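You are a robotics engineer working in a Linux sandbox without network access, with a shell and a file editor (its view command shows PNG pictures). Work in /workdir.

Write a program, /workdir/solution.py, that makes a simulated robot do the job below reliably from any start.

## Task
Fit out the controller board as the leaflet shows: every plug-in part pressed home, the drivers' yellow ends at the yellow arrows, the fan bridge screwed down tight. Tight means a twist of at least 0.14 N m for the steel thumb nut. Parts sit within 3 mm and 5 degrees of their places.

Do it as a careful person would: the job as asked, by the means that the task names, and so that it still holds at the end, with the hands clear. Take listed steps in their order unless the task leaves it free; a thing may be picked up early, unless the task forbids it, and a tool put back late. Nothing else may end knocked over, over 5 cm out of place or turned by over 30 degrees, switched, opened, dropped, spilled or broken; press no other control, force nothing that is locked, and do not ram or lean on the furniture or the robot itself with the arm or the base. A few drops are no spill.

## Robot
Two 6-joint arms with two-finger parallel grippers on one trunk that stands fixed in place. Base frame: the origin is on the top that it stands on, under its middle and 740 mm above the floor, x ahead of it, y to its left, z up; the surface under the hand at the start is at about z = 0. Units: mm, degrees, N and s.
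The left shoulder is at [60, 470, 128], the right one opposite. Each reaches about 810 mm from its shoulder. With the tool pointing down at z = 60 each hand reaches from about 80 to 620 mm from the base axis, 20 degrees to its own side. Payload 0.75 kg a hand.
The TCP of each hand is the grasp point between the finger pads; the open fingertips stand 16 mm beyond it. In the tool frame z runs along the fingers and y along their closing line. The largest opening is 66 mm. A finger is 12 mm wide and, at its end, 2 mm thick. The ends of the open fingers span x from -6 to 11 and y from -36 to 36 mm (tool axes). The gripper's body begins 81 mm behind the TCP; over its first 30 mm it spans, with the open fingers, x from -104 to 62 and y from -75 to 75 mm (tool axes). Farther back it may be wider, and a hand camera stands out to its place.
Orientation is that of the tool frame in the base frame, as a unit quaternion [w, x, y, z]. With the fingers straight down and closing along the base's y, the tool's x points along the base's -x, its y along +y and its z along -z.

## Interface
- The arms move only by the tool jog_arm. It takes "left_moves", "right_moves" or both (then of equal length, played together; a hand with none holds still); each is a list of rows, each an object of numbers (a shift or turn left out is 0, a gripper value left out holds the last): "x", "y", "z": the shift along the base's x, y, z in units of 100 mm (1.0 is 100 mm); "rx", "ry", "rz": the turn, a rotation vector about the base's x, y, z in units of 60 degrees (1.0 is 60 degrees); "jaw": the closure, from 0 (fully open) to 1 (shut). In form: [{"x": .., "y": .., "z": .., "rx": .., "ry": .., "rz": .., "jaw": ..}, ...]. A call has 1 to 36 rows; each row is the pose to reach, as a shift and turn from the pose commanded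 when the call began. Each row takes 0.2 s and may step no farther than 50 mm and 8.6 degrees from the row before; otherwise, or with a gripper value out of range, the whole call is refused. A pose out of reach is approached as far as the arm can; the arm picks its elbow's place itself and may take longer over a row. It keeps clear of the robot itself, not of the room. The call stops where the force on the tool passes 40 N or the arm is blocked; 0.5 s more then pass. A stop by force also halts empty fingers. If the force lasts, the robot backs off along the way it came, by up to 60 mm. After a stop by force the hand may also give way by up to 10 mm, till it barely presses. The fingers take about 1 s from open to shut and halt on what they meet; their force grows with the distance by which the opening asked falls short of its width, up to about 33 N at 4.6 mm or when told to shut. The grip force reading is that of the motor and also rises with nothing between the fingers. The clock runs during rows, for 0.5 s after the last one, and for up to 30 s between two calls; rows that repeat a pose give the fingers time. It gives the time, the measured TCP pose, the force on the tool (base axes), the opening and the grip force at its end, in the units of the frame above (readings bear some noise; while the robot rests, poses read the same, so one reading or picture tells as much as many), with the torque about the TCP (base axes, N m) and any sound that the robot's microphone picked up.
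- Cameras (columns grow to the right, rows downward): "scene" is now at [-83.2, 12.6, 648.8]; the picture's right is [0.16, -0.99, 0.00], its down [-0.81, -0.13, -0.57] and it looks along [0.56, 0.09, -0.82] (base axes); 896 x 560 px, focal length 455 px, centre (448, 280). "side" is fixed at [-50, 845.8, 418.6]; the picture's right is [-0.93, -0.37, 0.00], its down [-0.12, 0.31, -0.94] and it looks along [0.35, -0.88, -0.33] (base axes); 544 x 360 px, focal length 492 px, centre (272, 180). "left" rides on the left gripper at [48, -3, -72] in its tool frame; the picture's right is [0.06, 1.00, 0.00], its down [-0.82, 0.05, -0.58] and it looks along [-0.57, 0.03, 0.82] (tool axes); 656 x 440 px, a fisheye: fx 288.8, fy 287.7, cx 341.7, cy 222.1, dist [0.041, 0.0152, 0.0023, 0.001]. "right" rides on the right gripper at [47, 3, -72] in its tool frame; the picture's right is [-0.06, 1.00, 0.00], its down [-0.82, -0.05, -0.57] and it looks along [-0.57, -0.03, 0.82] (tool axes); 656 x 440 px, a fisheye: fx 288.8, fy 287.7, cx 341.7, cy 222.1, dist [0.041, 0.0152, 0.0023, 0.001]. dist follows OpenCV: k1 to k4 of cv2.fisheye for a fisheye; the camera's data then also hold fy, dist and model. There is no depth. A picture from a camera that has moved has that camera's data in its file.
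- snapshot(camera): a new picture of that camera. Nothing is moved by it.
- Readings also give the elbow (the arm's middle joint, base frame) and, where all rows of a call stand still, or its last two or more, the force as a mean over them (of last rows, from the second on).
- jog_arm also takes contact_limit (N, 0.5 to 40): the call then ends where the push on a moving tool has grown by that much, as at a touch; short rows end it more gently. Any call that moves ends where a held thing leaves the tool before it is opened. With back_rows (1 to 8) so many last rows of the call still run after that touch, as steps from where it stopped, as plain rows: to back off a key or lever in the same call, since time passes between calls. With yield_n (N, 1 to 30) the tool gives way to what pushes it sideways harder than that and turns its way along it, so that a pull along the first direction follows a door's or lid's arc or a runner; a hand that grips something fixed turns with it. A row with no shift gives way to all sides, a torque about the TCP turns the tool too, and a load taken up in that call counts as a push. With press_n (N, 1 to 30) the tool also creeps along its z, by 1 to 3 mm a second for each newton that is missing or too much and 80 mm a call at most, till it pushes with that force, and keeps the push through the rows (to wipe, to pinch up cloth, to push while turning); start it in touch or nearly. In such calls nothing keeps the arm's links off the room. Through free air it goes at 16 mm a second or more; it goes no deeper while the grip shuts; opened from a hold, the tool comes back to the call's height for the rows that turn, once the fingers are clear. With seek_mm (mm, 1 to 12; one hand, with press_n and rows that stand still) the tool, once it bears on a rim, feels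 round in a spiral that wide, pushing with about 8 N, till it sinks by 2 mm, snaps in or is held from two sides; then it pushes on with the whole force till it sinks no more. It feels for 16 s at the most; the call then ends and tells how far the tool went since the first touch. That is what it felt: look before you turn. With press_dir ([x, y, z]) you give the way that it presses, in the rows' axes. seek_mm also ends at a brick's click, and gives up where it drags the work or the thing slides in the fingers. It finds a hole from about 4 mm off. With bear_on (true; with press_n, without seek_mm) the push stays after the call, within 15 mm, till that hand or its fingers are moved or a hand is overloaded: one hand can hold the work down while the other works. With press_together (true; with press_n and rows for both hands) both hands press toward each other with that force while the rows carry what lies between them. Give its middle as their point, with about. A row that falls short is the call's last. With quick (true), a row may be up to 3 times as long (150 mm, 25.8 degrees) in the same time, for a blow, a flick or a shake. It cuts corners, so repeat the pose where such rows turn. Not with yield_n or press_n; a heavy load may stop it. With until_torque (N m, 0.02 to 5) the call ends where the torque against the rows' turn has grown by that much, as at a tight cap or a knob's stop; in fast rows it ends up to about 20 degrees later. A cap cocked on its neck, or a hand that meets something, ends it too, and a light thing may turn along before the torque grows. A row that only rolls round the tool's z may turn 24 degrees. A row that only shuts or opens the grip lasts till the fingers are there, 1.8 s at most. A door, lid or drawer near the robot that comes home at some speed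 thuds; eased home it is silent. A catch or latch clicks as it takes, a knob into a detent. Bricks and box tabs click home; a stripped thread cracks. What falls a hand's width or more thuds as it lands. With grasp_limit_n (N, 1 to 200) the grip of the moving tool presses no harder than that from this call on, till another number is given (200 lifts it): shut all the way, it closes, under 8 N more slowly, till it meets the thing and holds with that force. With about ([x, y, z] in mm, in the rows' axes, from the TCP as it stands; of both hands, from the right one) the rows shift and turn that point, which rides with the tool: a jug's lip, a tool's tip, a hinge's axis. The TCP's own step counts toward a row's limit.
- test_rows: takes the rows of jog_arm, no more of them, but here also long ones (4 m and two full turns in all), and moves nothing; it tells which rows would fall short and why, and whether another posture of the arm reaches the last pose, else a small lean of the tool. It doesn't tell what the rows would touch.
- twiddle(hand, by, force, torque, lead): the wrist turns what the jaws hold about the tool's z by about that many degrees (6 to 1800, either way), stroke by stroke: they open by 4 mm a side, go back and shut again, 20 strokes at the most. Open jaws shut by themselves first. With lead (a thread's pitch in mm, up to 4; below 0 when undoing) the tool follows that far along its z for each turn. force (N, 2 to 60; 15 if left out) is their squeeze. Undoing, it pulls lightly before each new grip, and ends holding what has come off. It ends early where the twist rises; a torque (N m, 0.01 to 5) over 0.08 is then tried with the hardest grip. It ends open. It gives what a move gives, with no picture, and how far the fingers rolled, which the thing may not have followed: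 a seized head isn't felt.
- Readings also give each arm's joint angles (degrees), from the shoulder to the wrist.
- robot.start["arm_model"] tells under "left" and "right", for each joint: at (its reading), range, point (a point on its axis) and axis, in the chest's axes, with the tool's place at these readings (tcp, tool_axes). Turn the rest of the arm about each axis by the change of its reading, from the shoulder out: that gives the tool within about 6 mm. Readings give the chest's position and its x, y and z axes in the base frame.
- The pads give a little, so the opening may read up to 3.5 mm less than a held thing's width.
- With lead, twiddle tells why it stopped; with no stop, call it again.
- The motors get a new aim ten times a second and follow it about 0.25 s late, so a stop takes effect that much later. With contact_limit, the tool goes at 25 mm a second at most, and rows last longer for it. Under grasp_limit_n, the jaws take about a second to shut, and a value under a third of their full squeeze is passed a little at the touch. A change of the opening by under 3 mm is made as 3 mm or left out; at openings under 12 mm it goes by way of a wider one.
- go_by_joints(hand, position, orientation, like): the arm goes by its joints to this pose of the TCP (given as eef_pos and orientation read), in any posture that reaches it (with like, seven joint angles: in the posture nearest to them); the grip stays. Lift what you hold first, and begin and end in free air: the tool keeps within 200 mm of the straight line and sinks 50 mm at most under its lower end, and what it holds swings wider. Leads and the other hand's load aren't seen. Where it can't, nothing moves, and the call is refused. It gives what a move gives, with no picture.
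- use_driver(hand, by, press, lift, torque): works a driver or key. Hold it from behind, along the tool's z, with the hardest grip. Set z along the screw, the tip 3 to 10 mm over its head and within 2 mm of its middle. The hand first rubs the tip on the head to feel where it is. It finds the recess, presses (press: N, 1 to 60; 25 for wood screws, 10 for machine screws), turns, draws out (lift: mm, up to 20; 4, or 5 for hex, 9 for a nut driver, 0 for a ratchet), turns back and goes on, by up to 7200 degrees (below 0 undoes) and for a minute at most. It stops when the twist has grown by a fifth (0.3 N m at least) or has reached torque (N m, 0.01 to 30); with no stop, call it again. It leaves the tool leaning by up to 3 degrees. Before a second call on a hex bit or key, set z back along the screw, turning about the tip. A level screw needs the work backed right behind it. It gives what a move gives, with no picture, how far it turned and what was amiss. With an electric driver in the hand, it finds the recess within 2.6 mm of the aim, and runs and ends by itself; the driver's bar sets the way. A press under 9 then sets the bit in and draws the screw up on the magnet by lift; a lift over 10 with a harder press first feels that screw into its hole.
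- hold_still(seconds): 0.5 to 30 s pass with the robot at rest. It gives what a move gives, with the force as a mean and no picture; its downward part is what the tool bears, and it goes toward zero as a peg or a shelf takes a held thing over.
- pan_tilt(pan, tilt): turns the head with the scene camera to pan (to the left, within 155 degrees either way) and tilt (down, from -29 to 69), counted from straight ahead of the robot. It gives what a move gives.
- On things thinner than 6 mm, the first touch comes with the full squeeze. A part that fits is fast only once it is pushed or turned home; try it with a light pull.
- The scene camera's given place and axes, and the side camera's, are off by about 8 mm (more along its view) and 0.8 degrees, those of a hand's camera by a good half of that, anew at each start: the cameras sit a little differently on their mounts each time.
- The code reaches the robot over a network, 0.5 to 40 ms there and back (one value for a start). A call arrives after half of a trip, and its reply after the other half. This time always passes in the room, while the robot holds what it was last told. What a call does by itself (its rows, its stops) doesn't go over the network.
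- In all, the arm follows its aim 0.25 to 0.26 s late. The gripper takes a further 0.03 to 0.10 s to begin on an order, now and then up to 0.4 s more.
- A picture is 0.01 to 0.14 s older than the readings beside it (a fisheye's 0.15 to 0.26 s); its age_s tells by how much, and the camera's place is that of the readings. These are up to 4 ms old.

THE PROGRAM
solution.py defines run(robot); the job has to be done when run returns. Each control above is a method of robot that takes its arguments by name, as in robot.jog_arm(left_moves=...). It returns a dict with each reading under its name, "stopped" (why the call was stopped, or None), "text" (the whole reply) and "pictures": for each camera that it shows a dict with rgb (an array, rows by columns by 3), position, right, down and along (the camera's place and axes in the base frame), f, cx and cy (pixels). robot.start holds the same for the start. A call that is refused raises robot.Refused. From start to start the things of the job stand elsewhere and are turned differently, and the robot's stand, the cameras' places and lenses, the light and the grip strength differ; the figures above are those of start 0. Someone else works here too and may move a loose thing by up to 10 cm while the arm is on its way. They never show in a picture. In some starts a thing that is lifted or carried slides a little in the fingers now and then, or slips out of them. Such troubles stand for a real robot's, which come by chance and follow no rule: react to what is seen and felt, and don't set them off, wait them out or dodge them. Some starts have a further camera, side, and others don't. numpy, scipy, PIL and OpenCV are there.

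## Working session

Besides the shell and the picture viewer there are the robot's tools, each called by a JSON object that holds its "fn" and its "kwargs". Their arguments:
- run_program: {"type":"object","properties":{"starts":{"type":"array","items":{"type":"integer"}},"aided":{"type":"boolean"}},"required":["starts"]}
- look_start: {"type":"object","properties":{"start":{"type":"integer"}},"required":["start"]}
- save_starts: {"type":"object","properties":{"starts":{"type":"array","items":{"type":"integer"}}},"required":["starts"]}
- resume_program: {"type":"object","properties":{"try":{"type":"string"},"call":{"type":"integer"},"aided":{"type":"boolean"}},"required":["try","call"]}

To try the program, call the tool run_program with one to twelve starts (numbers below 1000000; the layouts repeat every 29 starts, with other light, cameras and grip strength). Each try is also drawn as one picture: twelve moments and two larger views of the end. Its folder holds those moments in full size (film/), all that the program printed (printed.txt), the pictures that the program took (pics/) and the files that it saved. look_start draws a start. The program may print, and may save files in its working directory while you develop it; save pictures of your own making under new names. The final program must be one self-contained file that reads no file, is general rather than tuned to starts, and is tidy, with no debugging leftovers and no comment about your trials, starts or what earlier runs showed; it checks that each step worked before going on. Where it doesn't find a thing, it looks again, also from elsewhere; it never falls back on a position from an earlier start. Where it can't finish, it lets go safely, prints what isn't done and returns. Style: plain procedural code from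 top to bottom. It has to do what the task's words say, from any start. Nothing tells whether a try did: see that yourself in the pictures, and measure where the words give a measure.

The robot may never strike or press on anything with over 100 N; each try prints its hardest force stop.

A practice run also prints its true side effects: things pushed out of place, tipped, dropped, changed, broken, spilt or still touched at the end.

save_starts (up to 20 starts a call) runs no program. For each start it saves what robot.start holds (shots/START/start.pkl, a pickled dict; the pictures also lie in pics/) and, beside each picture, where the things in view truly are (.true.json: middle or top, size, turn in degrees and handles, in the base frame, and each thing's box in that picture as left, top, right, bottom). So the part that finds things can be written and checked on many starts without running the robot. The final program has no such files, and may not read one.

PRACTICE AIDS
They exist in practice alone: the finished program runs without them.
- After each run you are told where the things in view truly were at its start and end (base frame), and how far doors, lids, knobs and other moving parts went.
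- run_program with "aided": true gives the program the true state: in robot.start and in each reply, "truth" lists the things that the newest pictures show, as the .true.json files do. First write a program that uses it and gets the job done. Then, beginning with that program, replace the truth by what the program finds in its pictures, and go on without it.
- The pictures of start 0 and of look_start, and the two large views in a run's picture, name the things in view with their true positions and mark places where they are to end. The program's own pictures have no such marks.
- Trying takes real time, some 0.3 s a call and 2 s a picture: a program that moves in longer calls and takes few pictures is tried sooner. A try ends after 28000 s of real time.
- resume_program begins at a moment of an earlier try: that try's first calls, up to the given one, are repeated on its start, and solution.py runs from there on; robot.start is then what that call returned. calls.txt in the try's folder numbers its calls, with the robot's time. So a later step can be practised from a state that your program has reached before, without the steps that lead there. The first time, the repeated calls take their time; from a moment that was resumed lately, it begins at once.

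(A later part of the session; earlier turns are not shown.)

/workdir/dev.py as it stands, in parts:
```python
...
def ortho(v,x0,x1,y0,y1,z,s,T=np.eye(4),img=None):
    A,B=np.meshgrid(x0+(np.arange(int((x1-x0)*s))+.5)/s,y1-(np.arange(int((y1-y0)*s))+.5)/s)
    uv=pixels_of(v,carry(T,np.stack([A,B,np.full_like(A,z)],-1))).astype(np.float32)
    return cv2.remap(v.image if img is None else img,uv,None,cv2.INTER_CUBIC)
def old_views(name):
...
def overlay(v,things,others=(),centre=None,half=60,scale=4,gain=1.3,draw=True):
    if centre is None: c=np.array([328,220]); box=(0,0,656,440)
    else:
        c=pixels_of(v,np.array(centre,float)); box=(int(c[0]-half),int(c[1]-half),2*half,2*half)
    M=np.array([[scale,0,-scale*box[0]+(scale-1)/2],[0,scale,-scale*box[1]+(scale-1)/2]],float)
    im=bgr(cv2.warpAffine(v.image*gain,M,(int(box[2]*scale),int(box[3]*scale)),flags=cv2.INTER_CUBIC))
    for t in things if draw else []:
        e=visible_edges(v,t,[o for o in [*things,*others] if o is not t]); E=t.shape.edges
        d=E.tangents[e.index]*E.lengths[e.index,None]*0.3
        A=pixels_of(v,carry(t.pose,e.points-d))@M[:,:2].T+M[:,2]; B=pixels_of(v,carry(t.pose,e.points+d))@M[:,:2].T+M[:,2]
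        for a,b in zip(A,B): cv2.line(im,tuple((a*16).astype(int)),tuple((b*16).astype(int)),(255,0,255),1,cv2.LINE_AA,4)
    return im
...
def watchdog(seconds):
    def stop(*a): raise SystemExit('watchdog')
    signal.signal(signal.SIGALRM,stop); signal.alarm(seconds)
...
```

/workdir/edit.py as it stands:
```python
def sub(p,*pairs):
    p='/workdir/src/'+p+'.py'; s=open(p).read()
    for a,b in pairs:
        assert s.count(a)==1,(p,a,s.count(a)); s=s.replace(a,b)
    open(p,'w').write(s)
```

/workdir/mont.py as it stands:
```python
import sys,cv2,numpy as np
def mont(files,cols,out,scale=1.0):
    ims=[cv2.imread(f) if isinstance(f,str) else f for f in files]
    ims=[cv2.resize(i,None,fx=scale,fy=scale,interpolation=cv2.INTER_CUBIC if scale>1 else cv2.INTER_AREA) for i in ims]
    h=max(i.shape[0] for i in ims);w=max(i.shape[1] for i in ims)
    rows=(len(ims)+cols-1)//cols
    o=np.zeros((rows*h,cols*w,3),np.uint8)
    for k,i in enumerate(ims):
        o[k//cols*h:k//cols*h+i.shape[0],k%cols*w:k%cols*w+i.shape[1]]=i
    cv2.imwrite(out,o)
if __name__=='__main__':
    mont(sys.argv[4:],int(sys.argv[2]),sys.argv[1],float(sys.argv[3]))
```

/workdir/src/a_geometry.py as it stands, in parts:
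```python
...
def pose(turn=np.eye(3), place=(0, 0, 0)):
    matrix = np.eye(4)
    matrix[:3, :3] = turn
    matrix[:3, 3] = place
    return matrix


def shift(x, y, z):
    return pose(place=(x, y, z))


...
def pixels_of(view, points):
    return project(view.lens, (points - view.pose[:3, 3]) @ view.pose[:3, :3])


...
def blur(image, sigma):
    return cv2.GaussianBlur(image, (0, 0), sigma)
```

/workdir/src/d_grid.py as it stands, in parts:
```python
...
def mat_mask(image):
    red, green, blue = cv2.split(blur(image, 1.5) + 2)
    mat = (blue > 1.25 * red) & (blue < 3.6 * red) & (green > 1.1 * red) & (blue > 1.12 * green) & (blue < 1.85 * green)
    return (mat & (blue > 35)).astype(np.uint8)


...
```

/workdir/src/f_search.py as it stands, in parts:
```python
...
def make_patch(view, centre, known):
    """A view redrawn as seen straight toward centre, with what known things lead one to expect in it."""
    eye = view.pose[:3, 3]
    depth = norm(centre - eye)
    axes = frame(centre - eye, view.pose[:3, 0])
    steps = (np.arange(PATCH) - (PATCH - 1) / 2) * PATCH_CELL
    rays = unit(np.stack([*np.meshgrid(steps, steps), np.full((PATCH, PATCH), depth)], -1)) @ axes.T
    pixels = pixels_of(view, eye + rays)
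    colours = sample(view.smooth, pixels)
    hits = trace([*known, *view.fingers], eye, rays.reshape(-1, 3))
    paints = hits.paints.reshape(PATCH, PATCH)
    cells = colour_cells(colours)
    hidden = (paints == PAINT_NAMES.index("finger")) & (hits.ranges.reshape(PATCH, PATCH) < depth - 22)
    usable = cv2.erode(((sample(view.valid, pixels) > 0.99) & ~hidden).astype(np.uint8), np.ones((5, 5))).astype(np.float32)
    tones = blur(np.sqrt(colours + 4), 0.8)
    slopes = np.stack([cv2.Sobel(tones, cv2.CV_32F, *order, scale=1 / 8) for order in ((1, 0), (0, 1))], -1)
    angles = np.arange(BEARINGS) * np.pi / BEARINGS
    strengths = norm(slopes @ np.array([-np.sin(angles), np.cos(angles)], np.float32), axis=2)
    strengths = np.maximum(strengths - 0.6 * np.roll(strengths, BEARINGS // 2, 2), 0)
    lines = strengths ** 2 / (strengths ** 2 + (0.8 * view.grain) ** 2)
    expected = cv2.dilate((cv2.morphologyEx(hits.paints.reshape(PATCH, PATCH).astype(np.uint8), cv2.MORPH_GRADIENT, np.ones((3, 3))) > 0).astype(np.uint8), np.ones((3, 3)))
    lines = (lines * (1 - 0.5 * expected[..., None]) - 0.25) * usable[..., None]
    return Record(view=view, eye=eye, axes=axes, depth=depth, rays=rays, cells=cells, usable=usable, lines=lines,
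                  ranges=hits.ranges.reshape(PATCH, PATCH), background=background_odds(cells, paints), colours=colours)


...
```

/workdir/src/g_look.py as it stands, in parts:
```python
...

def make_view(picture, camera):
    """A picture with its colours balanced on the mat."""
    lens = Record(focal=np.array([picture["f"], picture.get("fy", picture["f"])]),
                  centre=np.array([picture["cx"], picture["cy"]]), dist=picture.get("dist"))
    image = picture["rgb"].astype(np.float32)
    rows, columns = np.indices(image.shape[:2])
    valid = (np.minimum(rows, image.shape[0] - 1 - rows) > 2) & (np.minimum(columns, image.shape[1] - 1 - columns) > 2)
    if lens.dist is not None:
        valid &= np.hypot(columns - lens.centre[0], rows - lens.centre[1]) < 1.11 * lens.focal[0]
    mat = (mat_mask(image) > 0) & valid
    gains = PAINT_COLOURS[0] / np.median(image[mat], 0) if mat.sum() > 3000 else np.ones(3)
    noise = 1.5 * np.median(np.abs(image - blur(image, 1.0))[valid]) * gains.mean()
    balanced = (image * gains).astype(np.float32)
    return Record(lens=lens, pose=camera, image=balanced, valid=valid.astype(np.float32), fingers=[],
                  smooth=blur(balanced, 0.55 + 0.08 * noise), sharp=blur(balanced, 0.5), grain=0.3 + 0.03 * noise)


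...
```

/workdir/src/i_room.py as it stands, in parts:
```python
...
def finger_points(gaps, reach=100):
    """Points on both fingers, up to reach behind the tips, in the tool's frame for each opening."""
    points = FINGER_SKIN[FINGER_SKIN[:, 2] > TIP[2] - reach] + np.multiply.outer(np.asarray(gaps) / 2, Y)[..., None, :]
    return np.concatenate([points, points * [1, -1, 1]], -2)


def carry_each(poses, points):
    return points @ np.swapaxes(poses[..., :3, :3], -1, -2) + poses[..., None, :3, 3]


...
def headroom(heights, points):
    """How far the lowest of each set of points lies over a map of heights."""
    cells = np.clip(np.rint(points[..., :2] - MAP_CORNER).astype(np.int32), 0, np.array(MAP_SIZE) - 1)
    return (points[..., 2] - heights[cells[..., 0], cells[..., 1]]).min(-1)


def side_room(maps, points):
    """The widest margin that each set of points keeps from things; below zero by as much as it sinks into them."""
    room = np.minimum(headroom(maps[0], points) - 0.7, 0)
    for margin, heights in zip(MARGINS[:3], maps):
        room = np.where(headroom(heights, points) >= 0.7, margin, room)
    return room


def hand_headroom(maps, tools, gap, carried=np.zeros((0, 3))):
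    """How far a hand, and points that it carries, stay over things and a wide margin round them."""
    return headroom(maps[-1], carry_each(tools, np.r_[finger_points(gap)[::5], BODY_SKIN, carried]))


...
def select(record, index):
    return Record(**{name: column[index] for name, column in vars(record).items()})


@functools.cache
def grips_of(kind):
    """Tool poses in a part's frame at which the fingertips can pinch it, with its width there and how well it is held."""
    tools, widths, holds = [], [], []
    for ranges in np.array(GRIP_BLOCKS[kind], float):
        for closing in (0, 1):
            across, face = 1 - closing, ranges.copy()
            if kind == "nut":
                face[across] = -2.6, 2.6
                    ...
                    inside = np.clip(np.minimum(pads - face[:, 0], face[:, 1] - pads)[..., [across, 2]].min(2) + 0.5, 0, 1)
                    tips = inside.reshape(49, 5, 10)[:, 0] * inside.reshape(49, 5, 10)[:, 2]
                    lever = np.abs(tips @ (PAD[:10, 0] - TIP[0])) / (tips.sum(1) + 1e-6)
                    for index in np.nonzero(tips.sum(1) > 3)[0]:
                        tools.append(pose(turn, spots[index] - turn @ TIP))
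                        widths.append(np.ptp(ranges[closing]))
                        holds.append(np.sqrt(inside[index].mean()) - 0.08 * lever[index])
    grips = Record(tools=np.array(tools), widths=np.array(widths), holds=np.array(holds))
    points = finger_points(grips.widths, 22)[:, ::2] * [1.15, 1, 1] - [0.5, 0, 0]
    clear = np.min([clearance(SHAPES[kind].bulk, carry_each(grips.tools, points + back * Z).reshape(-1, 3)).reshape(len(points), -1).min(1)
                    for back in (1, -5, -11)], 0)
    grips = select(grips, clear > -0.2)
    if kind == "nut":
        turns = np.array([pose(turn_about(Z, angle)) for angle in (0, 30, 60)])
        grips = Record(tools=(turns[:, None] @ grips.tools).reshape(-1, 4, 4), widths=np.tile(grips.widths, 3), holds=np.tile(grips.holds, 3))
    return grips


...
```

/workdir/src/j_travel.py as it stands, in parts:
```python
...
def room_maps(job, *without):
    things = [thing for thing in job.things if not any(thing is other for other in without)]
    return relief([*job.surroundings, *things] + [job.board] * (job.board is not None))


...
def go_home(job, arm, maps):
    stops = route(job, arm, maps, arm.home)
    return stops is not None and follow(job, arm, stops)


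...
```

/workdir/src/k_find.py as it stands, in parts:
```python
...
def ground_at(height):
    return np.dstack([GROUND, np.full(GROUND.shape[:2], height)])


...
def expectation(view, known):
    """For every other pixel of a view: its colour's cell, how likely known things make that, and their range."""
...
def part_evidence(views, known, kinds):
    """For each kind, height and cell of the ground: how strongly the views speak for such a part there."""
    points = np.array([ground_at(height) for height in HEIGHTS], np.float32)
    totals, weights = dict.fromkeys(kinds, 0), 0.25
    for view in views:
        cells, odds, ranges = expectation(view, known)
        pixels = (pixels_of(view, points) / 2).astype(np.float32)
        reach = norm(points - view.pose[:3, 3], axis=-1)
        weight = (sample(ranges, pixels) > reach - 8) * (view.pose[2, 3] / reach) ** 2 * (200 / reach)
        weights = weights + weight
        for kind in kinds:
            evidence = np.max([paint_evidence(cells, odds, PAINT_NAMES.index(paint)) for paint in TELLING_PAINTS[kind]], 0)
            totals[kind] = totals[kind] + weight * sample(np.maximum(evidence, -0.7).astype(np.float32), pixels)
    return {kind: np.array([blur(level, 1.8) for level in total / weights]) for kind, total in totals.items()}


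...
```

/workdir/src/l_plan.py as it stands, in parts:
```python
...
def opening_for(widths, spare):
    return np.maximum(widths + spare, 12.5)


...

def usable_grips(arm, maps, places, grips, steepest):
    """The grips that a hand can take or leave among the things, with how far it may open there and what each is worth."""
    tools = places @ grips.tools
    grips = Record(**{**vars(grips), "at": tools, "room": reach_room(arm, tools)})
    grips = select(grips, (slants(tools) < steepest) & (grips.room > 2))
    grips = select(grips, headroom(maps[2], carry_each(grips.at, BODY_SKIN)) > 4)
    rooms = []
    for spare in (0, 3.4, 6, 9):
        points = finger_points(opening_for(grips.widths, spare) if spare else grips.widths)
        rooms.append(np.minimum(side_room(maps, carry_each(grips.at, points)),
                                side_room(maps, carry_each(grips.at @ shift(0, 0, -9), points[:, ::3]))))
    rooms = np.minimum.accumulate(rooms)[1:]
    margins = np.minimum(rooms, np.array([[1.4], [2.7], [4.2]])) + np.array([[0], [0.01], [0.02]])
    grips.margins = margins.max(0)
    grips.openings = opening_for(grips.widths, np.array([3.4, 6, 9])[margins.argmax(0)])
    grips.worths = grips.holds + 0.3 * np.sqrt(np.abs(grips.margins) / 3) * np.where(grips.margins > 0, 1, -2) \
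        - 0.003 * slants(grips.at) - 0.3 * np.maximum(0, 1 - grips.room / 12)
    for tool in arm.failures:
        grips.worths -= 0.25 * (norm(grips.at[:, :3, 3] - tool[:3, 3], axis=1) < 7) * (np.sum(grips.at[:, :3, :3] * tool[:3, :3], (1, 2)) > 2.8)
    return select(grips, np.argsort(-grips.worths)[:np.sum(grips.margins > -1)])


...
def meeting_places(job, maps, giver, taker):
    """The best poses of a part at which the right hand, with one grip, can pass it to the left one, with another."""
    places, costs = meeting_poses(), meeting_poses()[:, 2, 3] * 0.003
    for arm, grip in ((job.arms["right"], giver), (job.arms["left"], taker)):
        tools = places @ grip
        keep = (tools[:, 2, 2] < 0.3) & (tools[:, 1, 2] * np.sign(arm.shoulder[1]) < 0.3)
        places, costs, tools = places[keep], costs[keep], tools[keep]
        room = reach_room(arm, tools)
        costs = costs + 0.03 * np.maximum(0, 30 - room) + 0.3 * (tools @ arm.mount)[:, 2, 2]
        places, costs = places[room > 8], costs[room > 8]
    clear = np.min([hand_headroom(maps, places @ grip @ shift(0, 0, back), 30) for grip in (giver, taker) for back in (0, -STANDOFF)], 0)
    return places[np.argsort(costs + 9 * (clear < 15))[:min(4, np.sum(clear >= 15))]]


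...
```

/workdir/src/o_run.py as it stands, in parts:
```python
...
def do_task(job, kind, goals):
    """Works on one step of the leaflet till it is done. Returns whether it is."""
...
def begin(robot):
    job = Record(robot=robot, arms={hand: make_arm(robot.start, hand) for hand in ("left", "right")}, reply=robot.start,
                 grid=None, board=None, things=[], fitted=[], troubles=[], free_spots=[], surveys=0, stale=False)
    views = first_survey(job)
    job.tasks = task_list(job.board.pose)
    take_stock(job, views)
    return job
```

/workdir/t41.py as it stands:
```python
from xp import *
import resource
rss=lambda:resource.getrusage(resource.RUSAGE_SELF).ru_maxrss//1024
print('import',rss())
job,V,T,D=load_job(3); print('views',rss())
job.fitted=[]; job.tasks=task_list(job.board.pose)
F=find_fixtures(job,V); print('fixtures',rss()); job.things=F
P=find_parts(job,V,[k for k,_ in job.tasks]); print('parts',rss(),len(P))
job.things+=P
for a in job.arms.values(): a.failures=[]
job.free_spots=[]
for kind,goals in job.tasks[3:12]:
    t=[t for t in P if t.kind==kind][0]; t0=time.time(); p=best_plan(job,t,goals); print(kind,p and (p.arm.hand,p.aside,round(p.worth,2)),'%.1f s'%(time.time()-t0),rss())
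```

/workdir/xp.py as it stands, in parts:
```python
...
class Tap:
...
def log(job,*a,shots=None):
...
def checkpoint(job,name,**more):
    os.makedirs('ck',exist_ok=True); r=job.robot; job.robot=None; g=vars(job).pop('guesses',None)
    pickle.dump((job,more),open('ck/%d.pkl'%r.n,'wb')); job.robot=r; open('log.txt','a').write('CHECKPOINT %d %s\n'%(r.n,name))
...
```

```bash
cd /workdir; cat src/a_geometry.py | sed -n 1,235p; grep -n "\.image\|\.valid\|opening\b" src/[d-z]*.py | cut -c1-150
```

```text
import functools
import itertools
from types import SimpleNamespace as Record

import cv2
import numpy as np
from scipy.ndimage import gaussian_filter
from scipy.spatial.transform import Rotation

cv2.setNumThreads(1)
norm = np.linalg.norm
inverse = np.linalg.inv
X, Y, Z = np.eye(3)


# ---------------------------------------------------------------- poses

def pose(turn=np.eye(3), place=(0, 0, 0)):
    matrix = np.eye(4)
    matrix[:3, :3] = turn
    matrix[:3, 3] = place
    return matrix


def shift(x, y, z):
    return pose(place=(x, y, z))


def turn_by(vector):
    return cv2.Rodrigues(np.asarray(vector, float))[0]


def turn_about(axis, degrees):
    return turn_by(np.radians(degrees) * np.asarray(axis, float))


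def turn_vector(turn):
    return Rotation.from_matrix(turn[:3, :3]).as_rotvec()


def angle_between(a, b):
    """The angle in degrees between the turns of two poses."""
    return np.degrees(np.arccos(np.clip((np.sum(a[:3, :3] * b[:3, :3]) - 1) / 2, -1, 1)))


def distance(a, b):
    return norm(a[:3, 3] - b[:3, 3])


def unit(vector):
    vector = np.asarray(vector, float)
    return vector / (norm(vector, axis=-1, keepdims=True) + 1e-12)


def frame(z, x):
    """The turn whose z axis lies along z and whose x axis lies nearest to x."""
    z = unit(z)
    x = unit(x - z * (np.asarray(x) @ z))
    return np.array([x, np.cross(z, x), z]).T


def carry(matrix, points):
    return np.asarray(points, float) @ matrix[:3, :3].T + matrix[:3, 3]


def nudged(matrix, step):
    """A pose shifted by step[:3] and turned in place by the rotation vector step[3:]."""
    return pose(turn_by(step[3:]) @ matrix[:3, :3], matrix[:3, 3] + step[:3])


def step_between(a, b):
    return np.r_[b[:3, 3] - a[:3, 3], turn_vector(b[:3, :3] @ a[:3, :3].T)]


# ---------------------------------------------------------------- shapes made of convex solids

def loft(lower, upper, paint, role="solid"):
    """A convex solid between two polygons. A "mark" is only seen, a "hull" is only touched."""
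    return Record(lower=np.array(lower, float), upper=np.array(upper, float), paint=paint, role=role)


def box(xs, ys, zs, paint, role="solid"):
    corners = [(xs[0], ys[0]), (xs[1], ys[0]), (xs[1], ys[1]), (xs[0], ys[1])]
    return prism(corners, zs, paint, role)


def block(x, y, length, width, zs, paint, role="solid"):
    return box((x - length / 2, x + length / 2), (y - width / 2, y + width / 2), zs, paint, role)


def prism(corners, zs, paint, role="solid"):
    return loft([(*c, zs[0]) for c in corners], [(*c, zs[1]) for c in corners], paint, role)


def cylinder(x, y, radius, zs, paint, role="solid", sides=12):
    angles = np.arange(sides) * 2 * np.pi / sides
    radius *= 1 + (np.pi / sides) ** 2 / 3
    return prism(np.c_[x + radius * np.cos(angles), y + radius * np.sin(angles)], zs, paint, role)


def solid_faces(solid):
    """The faces (as corner lists) and the edges (ends, the two faces, whether rounded) of a solid."""
    low, up, count = solid.lower, solid.upper, len(solid.lower)
    faces, edges = [low, up], []
    for i in range(count):
        k = (i + 1) % count
        faces.append(np.array([low[i], low[k], up[k], up[i]]))
        edges += [(low[i], low[k], 0, 2 + i, False), (up[i], up[k], 1, 2 + i, False),
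                  (low[k], up[k], 2 + i, 2 + k, count > 6)]
    return faces, edges


def planes_of(solids):
    """The bounding planes of solids, padded to one row of equal length for each solid."""
    rows = []
    for solid in solids:
        middle = (solid.lower.mean(0) + solid.upper.mean(0)) / 2
        row = []
        for face in solid_faces(solid)[0]:
            normal = unit(np.cross(face - face[0], np.roll(face, -1, 0) - face[0]).sum(0))
            normal *= np.sign(normal @ (face.mean(0) - middle))
            row.append(np.r_[normal, normal @ face.mean(0)])
        rows.append(row)
    longest = max(map(len, rows))
    corners = [np.r_[s.lower, s.upper] for s in solids]
    middles = np.array([(c.min(0) + c.max(0)) / 2 for c in corners])
    return Record(planes=np.array([row + row[-1:] * (longest - len(row)) for row in rows], np.float32),
                  middles=middles, radii=np.array([norm(c - m, axis=1).max() for c, m in zip(corners, middles)]))


def face_samples(face, spacing):
    """Points spread evenly over a face, and the area that each stands for."""
    if len(face) == 4:
        u, v = (max(1, round(norm(face[k] - face[0]) / spacing)) for k in (1, 3))
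        a, b = np.meshgrid((np.arange(u) + 0.5) / u, (np.arange(v) + 0.5) / v)
        a, b = a.reshape(-1, 1), b.reshape(-1, 1)
        points = (1 - b) * ((1 - a) * face[0] + a * face[1]) + b * ((1 - a) * face[3] + a * face[2])
    else:
        middle = face.mean(0)
        rings = max(1, round(norm(face[0] - middle) / spacing))
        points = np.concatenate([middle + np.sqrt((k + 0.5) / rings) * (face - middle) for k in range(rings)])
    area = norm(np.cross(face - face[0], np.roll(face, -1, 0) - face[0]).sum(0)) / 2
    return points, np.full(len(points), area / len(points))


def clearance(bounds, points):
    """About how far each point lies outside the nearest solid; below zero inside."""
    planes = bounds.planes
    heights = np.asarray(points, np.float32) @ planes[:, :, :3].reshape(-1, 3).T - planes[:, :, 3].ravel()
    return heights.reshape(len(points), *planes.shape[:2]).max(2).min(1)


def make_shape(solids, spacing):
    """Gathers solids into a shape, with samples of its edges about spacing apart."""
    seen = [s for s in solids if s.role != "hull"]
    firm = [s for s in solids if s.role != "mark"]
    shape = Record(solids=seen, firm=firm, seen=planes_of(seen), bulk=planes_of(firm),
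                   paints=np.array([PAINT_NAMES.index(s.paint) for s in seen]),
                   corners=np.concatenate([np.r_[s.lower, s.upper] for s in firm]))
    shape.middle = (shape.corners.min(0) + shape.corners.max(0)) / 2
    shape.radius = norm(shape.corners - shape.middle, axis=1).max() + 0.5
    rows = []
    for index, solid in enumerate(seen):
        for a, b, face_a, face_b, rounded in solid_faces(solid)[1]:
            length = norm(b - a)
            if length > 0.4:
                count = max(1, round(length / spacing))
                for k in range(count):
                    rows.append([*(a + (b - a) * (k + 0.5) / count), *unit(b - a), length / count,
                                 index, face_a, face_b, rounded])
    rows = np.array(rows)
    rows = rows[clearance(shape.seen, rows[:, :3]) > -0.02]
    shape.edges = Record(points=rows[:, :3], tangents=rows[:, 3:6], lengths=rows[:, 6], solids=rows[:, 7].astype(int),
                         faces=rows[:, 8:10].astype(int), rounded=rows[:, 10] > 0)
    shape.boldness = np.where(shape.paints == PAINT_NAMES.index("gold"), 0.2, 1.0)[shape.edges.solids]
    return shape


def cast(bounds, eye, rays):
    """Where unit rays from the eye first meet the solids: range, solid and face (inf, -1, 0 for a miss)."""
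    offsets = (bounds.middles - eye).astype(np.float32)
    rays = rays.astype(np.float32)
    along = rays @ offsets.T
    ray, solid = np.nonzero(np.sum(offsets ** 2, 1) - along * np.abs(along) < bounds.radii ** 2)
    ranges, solids, faces = np.full(len(rays), np.inf), np.full(len(rays), -1), np.zeros(len(rays), int)
    slope = np.einsum("nfk,nk->nf", bounds.planes[solid, :, :3], rays[ray]) + 1e-9
    reach = (bounds.planes[:, :, 3] - bounds.planes[:, :, :3] @ eye).astype(np.float32)[solid] / slope
    entries = np.where(slope < 0, reach, -np.inf)
    face = entries.argmax(1)
    entry = entries[np.arange(len(face)), face]
    hit = np.nonzero((entry > 0) & (entry < np.where(slope > 0, reach, np.inf).min(1)))[0]
    hit = hit[np.argsort(-entry[hit])]
    ranges[ray[hit]], solids[ray[hit]], faces[ray[hit]] = entry[hit], solid[hit], face[hit]
    return ranges, solids, faces


# ---------------------------------------------------------------- cameras

def project(lens, points):
    """Pixels of points given in a camera's frame."""
    radius = np.hypot(points[..., 0], points[..., 1]) + 1e-9
    if lens.dist is None:
        scale = 1 / np.maximum(points[..., 2], 1e-3)
    else:
        angle = np.arctan2(radius, points[..., 2])
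        scale = angle * np.polyval([*lens.dist[::-1], 1], np.minimum(angle, 1.6) ** 2) / radius
    return points[..., :2] * scale[..., None] * lens.focal + lens.centre


def pixel_rays(lens, pixels):
    flat = (np.asarray(pixels, float) - lens.centre) / lens.focal
    radius = norm(flat, axis=-1, keepdims=True) + 1e-9
    angle = np.arctan(radius) if lens.dist is None else radius
    if lens.dist is not None:
        for _ in range(12):
            angle = radius / np.polyval([*lens.dist[::-1], 1], angle ** 2)
    return np.concatenate([flat / radius * np.sin(angle), np.cos(angle)], -1)


def pixels_of(view, points):
    return project(view.lens, (points - view.pose[:3, 3]) @ view.pose[:3, :3])


def sample(image, pixels, outside=0):
    """The image at pixels of any array shape, by linear interpolation."""
    flat = np.asarray(pixels, np.float32).reshape(-1, 2)
    count = len(flat)
    padded = np.zeros((count // 512 + 1, 512, 2), np.float32)
    padded.reshape(-1, 2)[:count] = flat
    values = cv2.remap(image, padded, None, cv2.INTER_LINEAR, borderValue=(outside,) * 4)
    return values.reshape(-1, *image.shape[2:])[:count].reshape(*np.shape(pixels)[:-1], *image.shape[2:])


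def blur(image, sigma):
    return cv2.GaussianBlur(image, (0, 0), sigma)
src/d_grid.py:21:    red, green, blue = cv2.split(blur(view.image, 0.6) + 4)
src/d_grid.py:23:    on_mat = cv2.remap(cv2.erode(mat_mask(view.image), np.ones((3, 3))), pixels, None, cv2.INTER_NEAREST)
src/e_edges.py:33:    inside = sample(view.valid, pixels_of(view, points)) > 0.99
src/f_search.py:103:    usable = cv2.erode(((sample(view.valid, pixels) > 0.99) & ~hidden).astype(np.uint8), np.ones((5, 5))).astype(np.float32)
src/h_move.py:130:def set_jaws(job, arm, opening):
src/h_move.py:131:    return play(job, arm, [arm.command], 1 - opening / FULL_GAP)
src/i_room.py:32:    """Points on both fingers, up to reach behind the tips, in the tool's frame for each opening."""
src/k_find.py:17:    mask = view.valid.copy()
src/k_find.py:70:    if not hasattr(view, "opening"):
src/k_find.py:71:        view.opening = blur(open_pixels(view), 8)
src/k_find.py:73:    return sample(view.opening, pixels_of(view, point[None]))[0] ** 4 * 200 * (-offset[2]) ** 0.5 / norm(offset) ** 1.5
src/k_find.py:123:    rows, columns = view.valid.shape
```

```bash
cd /workdir; cat > e51.py <<'EOF'
from edit import sub
sub('a_geometry',('''def clearance(bounds, points):
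    """About how far each point lies outside the nearest solid; below zero inside."""
    planes = bounds.planes
''','''def in_batches(function, size, *columns):
    """Applies a function to long arrays a part at a time, to spare memory."""
    return np.concatenate([function(*(column[k:k + size] for column in columns)) for k in range(0, len(columns[0]) or 1, size)])


def clearance(bounds, points):
    """About how far each point lies outside the nearest solid; below zero inside."""
    if len(points) > 20000:
        return in_batches(lambda some: clearance(bounds, some), 20000, points)
    planes = bounds.planes
'''))
sub('d_grid',('blur(view.image, 0.6)','blur(view.sharp, 0.35)'),('mat_mask(view.image)','mat_mask(view.sharp)'))
sub('g_look',('''    rows, columns = np.indices(image.shape[:2])
    valid = (np.minimum(rows, image.shape[0] - 1 - rows) > 2) & (np.minimum(columns, image.shape[1] - 1 - columns) > 2)
    if lens.dist is not None:
        valid &= np.hypot(columns - lens.centre[0], rows - lens.centre[1]) < 1.11 * lens.focal[0]
''','''    field = field_of_view(*image.shape[:2], *lens.centre, np.inf if lens.dist is None else 1.11 * lens.focal[0])
    valid = field > 0
'''),
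('''def make_view(picture, camera):''','''@functools.cache
def field_of_view(height, width, x, y, radius):
    rows, columns = np.indices((height, width))
    inside = (np.minimum(rows, height - 1 - rows) > 2) & (np.minimum(columns, width - 1 - columns) > 2)
    return (inside & (np.hypot(columns - x, rows - y) < radius)).astype(np.float32)


def make_view(picture, camera):'''),
('''image=balanced, valid=valid.astype(np.float32), fingers=[],
                  smooth=blur(balanced, 0.55 + 0.08 * noise), sharp=blur(balanced, 0.5), grain=0.3 + 0.03 * noise)''',
'''valid=field, fingers=[], grain=0.3 + 0.03 * noise,
                  smooth=cv2.convertScaleAbs(blur(balanced, 0.55 + 0.08 * noise)), sharp=blur(balanced, 0.5))'''))
sub('f_search',('tones = blur(np.sqrt(colours + 4), 0.8)','tones = blur(np.sqrt(colours + np.float32(4)), 0.8)'),(', colours=colours)',')'))
sub('k_find',('''    points = np.array([ground_at(height) for height in HEIGHTS], np.float32)
    totals, weights = dict.fromkeys(kinds, 0), 0.25
    for view in views:
        cells, odds, ranges = expectation(view, known)
        pixels = (pixels_of(view, points) / 2).astype(np.float32)
        reach = norm(points - view.pose[:3, 3], axis=-1)
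''','''    points = np.array([ground_at(height) for height in HEIGHTS], np.float32)
    totals, weights = dict.fromkeys(kinds, 0), 0.25
    for view in views:
        cells, odds, ranges = expectation(view, known)
        pixels = np.array([pixels_of(view, level) / 2 for level in points], np.float32)
        reach = norm(points - view.pose[:3, 3].astype(np.float32), axis=-1)
'''),('(view.pose[2, 3] / reach) ** 2 * (200 / reach)','(float(view.pose[2, 3]) / reach) ** 2 * (200 / reach)'))
sub('l_plan',('''    grips = select(grips, headroom(maps[2], carry_each(grips.at, BODY_SKIN)) > 4)
    rooms = []
    for spare in (0, 3.4, 6, 9):
        points = finger_points(opening_for(grips.widths, spare) if spare else grips.widths)
        rooms.append(np.minimum(side_room(maps, carry_each(grips.at, points)),
                                side_room(maps, carry_each(grips.at @ shift(0, 0, -9), points[:, ::3]))))
''','''    grips = select(grips, in_batches(lambda tools: headroom(maps[2], carry_each(tools, BODY_SKIN)), 200, grips.at) > 4)
    rooms = [in_batches(functools.partial(finger_room, maps), 100, grips.at, opening_for(grips.widths, spare) if spare else grips.widths)
             for spare in (0, 3.4, 6, 9)]
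'''),('''def usable_grips(''','''def finger_room(maps, tools, gaps):
    """The margin that the fingers keep from things at these poses and on their way in."""
    points = finger_points(gaps)
    return np.minimum(side_room(maps, carry_each(tools, points)), side_room(maps, carry_each(tools @ shift(0, 0, -9), points[:, ::3])))


def usable_grips('''),
('''    clear = np.min([hand_headroom(maps, places @ grip @ shift(0, 0, back), 30)''','''    places, costs = places[np.argsort(costs)[:600]], np.sort(costs)[:600]
    clear = np.min([hand_headroom(maps, places @ grip @ shift(0, 0, back), 30)'''))
sub('i_room',('''    points = finger_points(grips.widths, 22)[:, ::2] * [1.15, 1, 1] - [0.5, 0, 0]
    clear = np.min([clearance(SHAPES[kind].bulk, carry_each(grips.tools, points + back * Z).reshape(-1, 3)).reshape(len(points), -1).min(1)
                    for back in (1, -5, -11)], 0)
    grips = select(grips, clear > -0.2)
''','''    grips = select(grips, in_batches(functools.partial(room_on_part, SHAPES[kind]), 200, grips.tools, grips.widths) > -0.2)
'''),('''@functools.cache
def grips_of(kind):''','''def room_on_part(shape, tools, widths):
    """How far the fingers stay from sinking into the part that they pinch, there and on their way in."""
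    points = finger_points(widths, 22)[:, ::2] * [1.15, 1, 1] - [0.5, 0, 0]
    points = np.concatenate([points + back * Z for back in (1, -5, -11)], 1)
    return clearance(shape.bulk, carry_each(tools, points).reshape(-1, 3)).reshape(len(tools), -1).min(1)


@functools.cache
def grips_of(kind):'''))
s=open('/workdir/dev.py').read().replace('cv2.warpAffine(v.image*gain','cv2.warpAffine(v.sharp*gain').replace('cv2.remap(v.image if img','cv2.remap(v.sharp if img'); open('/workdir/dev.py','w').write(s)
EOF
python3 e51.py; sed -n 1,30p src/d_grid.py; sed -i 's/job.tasks\[3:12\]/job.tasks[3:11]/' t41.py; timeout 400 python3 t41.py
```

```text
# ---------------------------------------------------------------- where a camera is: the mat's grid

GRID_PITCH = 50.0


def mat_mask(image):
    red, green, blue = cv2.split(blur(image, 1.5) + 2)
    mat = (blue > 1.25 * red) & (blue < 3.6 * red) & (green > 1.1 * red) & (blue > 1.12 * green) & (blue < 1.85 * green)
    return (mat & (blue > 35)).astype(np.uint8)


def grid_marks(view):
    """Rays to bits of the mat's lines, in the camera's frame, the axis that each bit fixes and its strength."""
    eye = view.pose[:3, 3]
    cell = max(eye[2], 110) / 170
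    steps = np.arange(-300, 300) * cell
    ground = np.stack([*np.meshgrid(eye[0] + steps, eye[1] + steps, indexing="ij"), np.zeros((600, 600))], -1)
    pixels = pixels_of(view, ground).astype(np.float32)
    red, green, blue = cv2.split(blur(view.sharp, 0.35) + 4)
    light = cv2.remap(np.log(0.6 * red + 0.4 * green), pixels, None, cv2.INTER_LINEAR)
    on_mat = cv2.remap(cv2.erode(mat_mask(view.sharp), np.ones((3, 3))), pixels, None, cv2.INTER_NEAREST)
    points, axes, strengths = [], [], []
    for axis in (0, 1):
        flat, mat = (light, on_mat) if axis == 0 else (light.T.copy(), on_mat.T.copy())
        smooth = cv2.GaussianBlur(flat, (19, 7), sigmaX=4.0, sigmaY=0.9)[:, 4::9]
        mat = cv2.erode(mat, np.ones((9, 13)), borderValue=0)[:, 4::9] > 0
        above, below = smooth - np.roll(smooth, 3, 0), smooth - np.roll(smooth, -3, 0)
        ridge = (above + below) / 2
import 105
views 191
fixtures 231
parts 303 13
driver ('left', True, np.float64(0.88)) 2.5 s 303
blue fuse ('right', False, np.float64(1.68)) 2.4 s 303
red fuse ('left', True, np.float64(0.77)) 1.7 s 303
relay ('right', False, np.float64(2.11)) 2.0 s 303
memory stick ('left', False, np.float64(2.6)) 1.3 s 303
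green plug ('right', False, np.float64(1.42)) 3.2 s 303
orange plug ('right', False, np.float64(1.88)) 4.4 s 303
black plug ('right', False, np.float64(1.55)) 9.5 s 303
```

```bash
cd /workdir; cat > e52.py <<'EOF'
from edit import sub
sub('l_plan',('''    places, costs = places[np.argsort(costs)[:600]], np.sort(costs)[:600]
    clear = np.min([hand_headroom(maps, places @ grip @ shift(0, 0, back), 30) for grip''','''    clear = np.min([in_batches(lambda tools: hand_headroom(maps, tools, 30), 300, places @ grip @ shift(0, 0, back))
                    for grip'''))
EOF
python3 e52.py; cat > full.py <<'EOF'
import sys; sys.path.insert(0,'/workdir')
from xp import *
import traceback,resource
def run(robot):
    watchdog(5400)
    job=begin(Tap(robot)); done=[]
    for i,(kind,goals) in enumerate(job.tasks):
        checkpoint(job,'task %d'%i); log(job,'=== task',i,kind)
        try: ok=do_task(job,kind,goals)
        except Exception: open('log.txt','a').write('EXC '+traceback.format_exc()); ok=False
        log(job,'done',i,kind,ok,'rss',resource.getrusage(resource.RUSAGE_SELF).ru_maxrss//1024); done.append(int(ok))
        if job.reply['t']>3300: break
    go_home(job,job.arms['left'],room_maps(job))
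    print(''.join(map(str,done)))
EOF
cp full.py solution.py; sed -i 's/job.tasks\[3:11\]/job.tasks[8:9]/' t41.py; timeout 400 python3 t41.py
```

```text
import 105
views 192
fixtures 232
parts 307 13
green plug ('right', False, np.float64(1.42)) 3.4 s 307
```

```bash
cd /workdir; sed -e 's/for i,(kind,goals) in enumerate(job.tasks):/for i,(kind,goals) in [(i,job.tasks[i]) for i in {0:(4,6,8),1:(5,9,10),3:(6,4,10),4:(8,5,7),5:(9,6,4),6:(10,8,5),7:(0,1,2),8:(11,12,13),9:(11,12,13),10:(3,2,1)}[int(START)]]:/' -e 's/>3300/>650/' -e 's/5400/2000/' full.py > solution.py; grep -n "for i" solution.py
```

```text
7:    for i,(kind,goals) in [(i,job.tasks[i]) for i in {0:(4,6,8),1:(5,9,10),3:(6,4,10),4:(8,5,7),5:(9,6,4),6:(10,8,5),7:(0,1,2),8:(11,12,13),9:(11,12,13),10:(3,2,1)}[int(START)]]:
```

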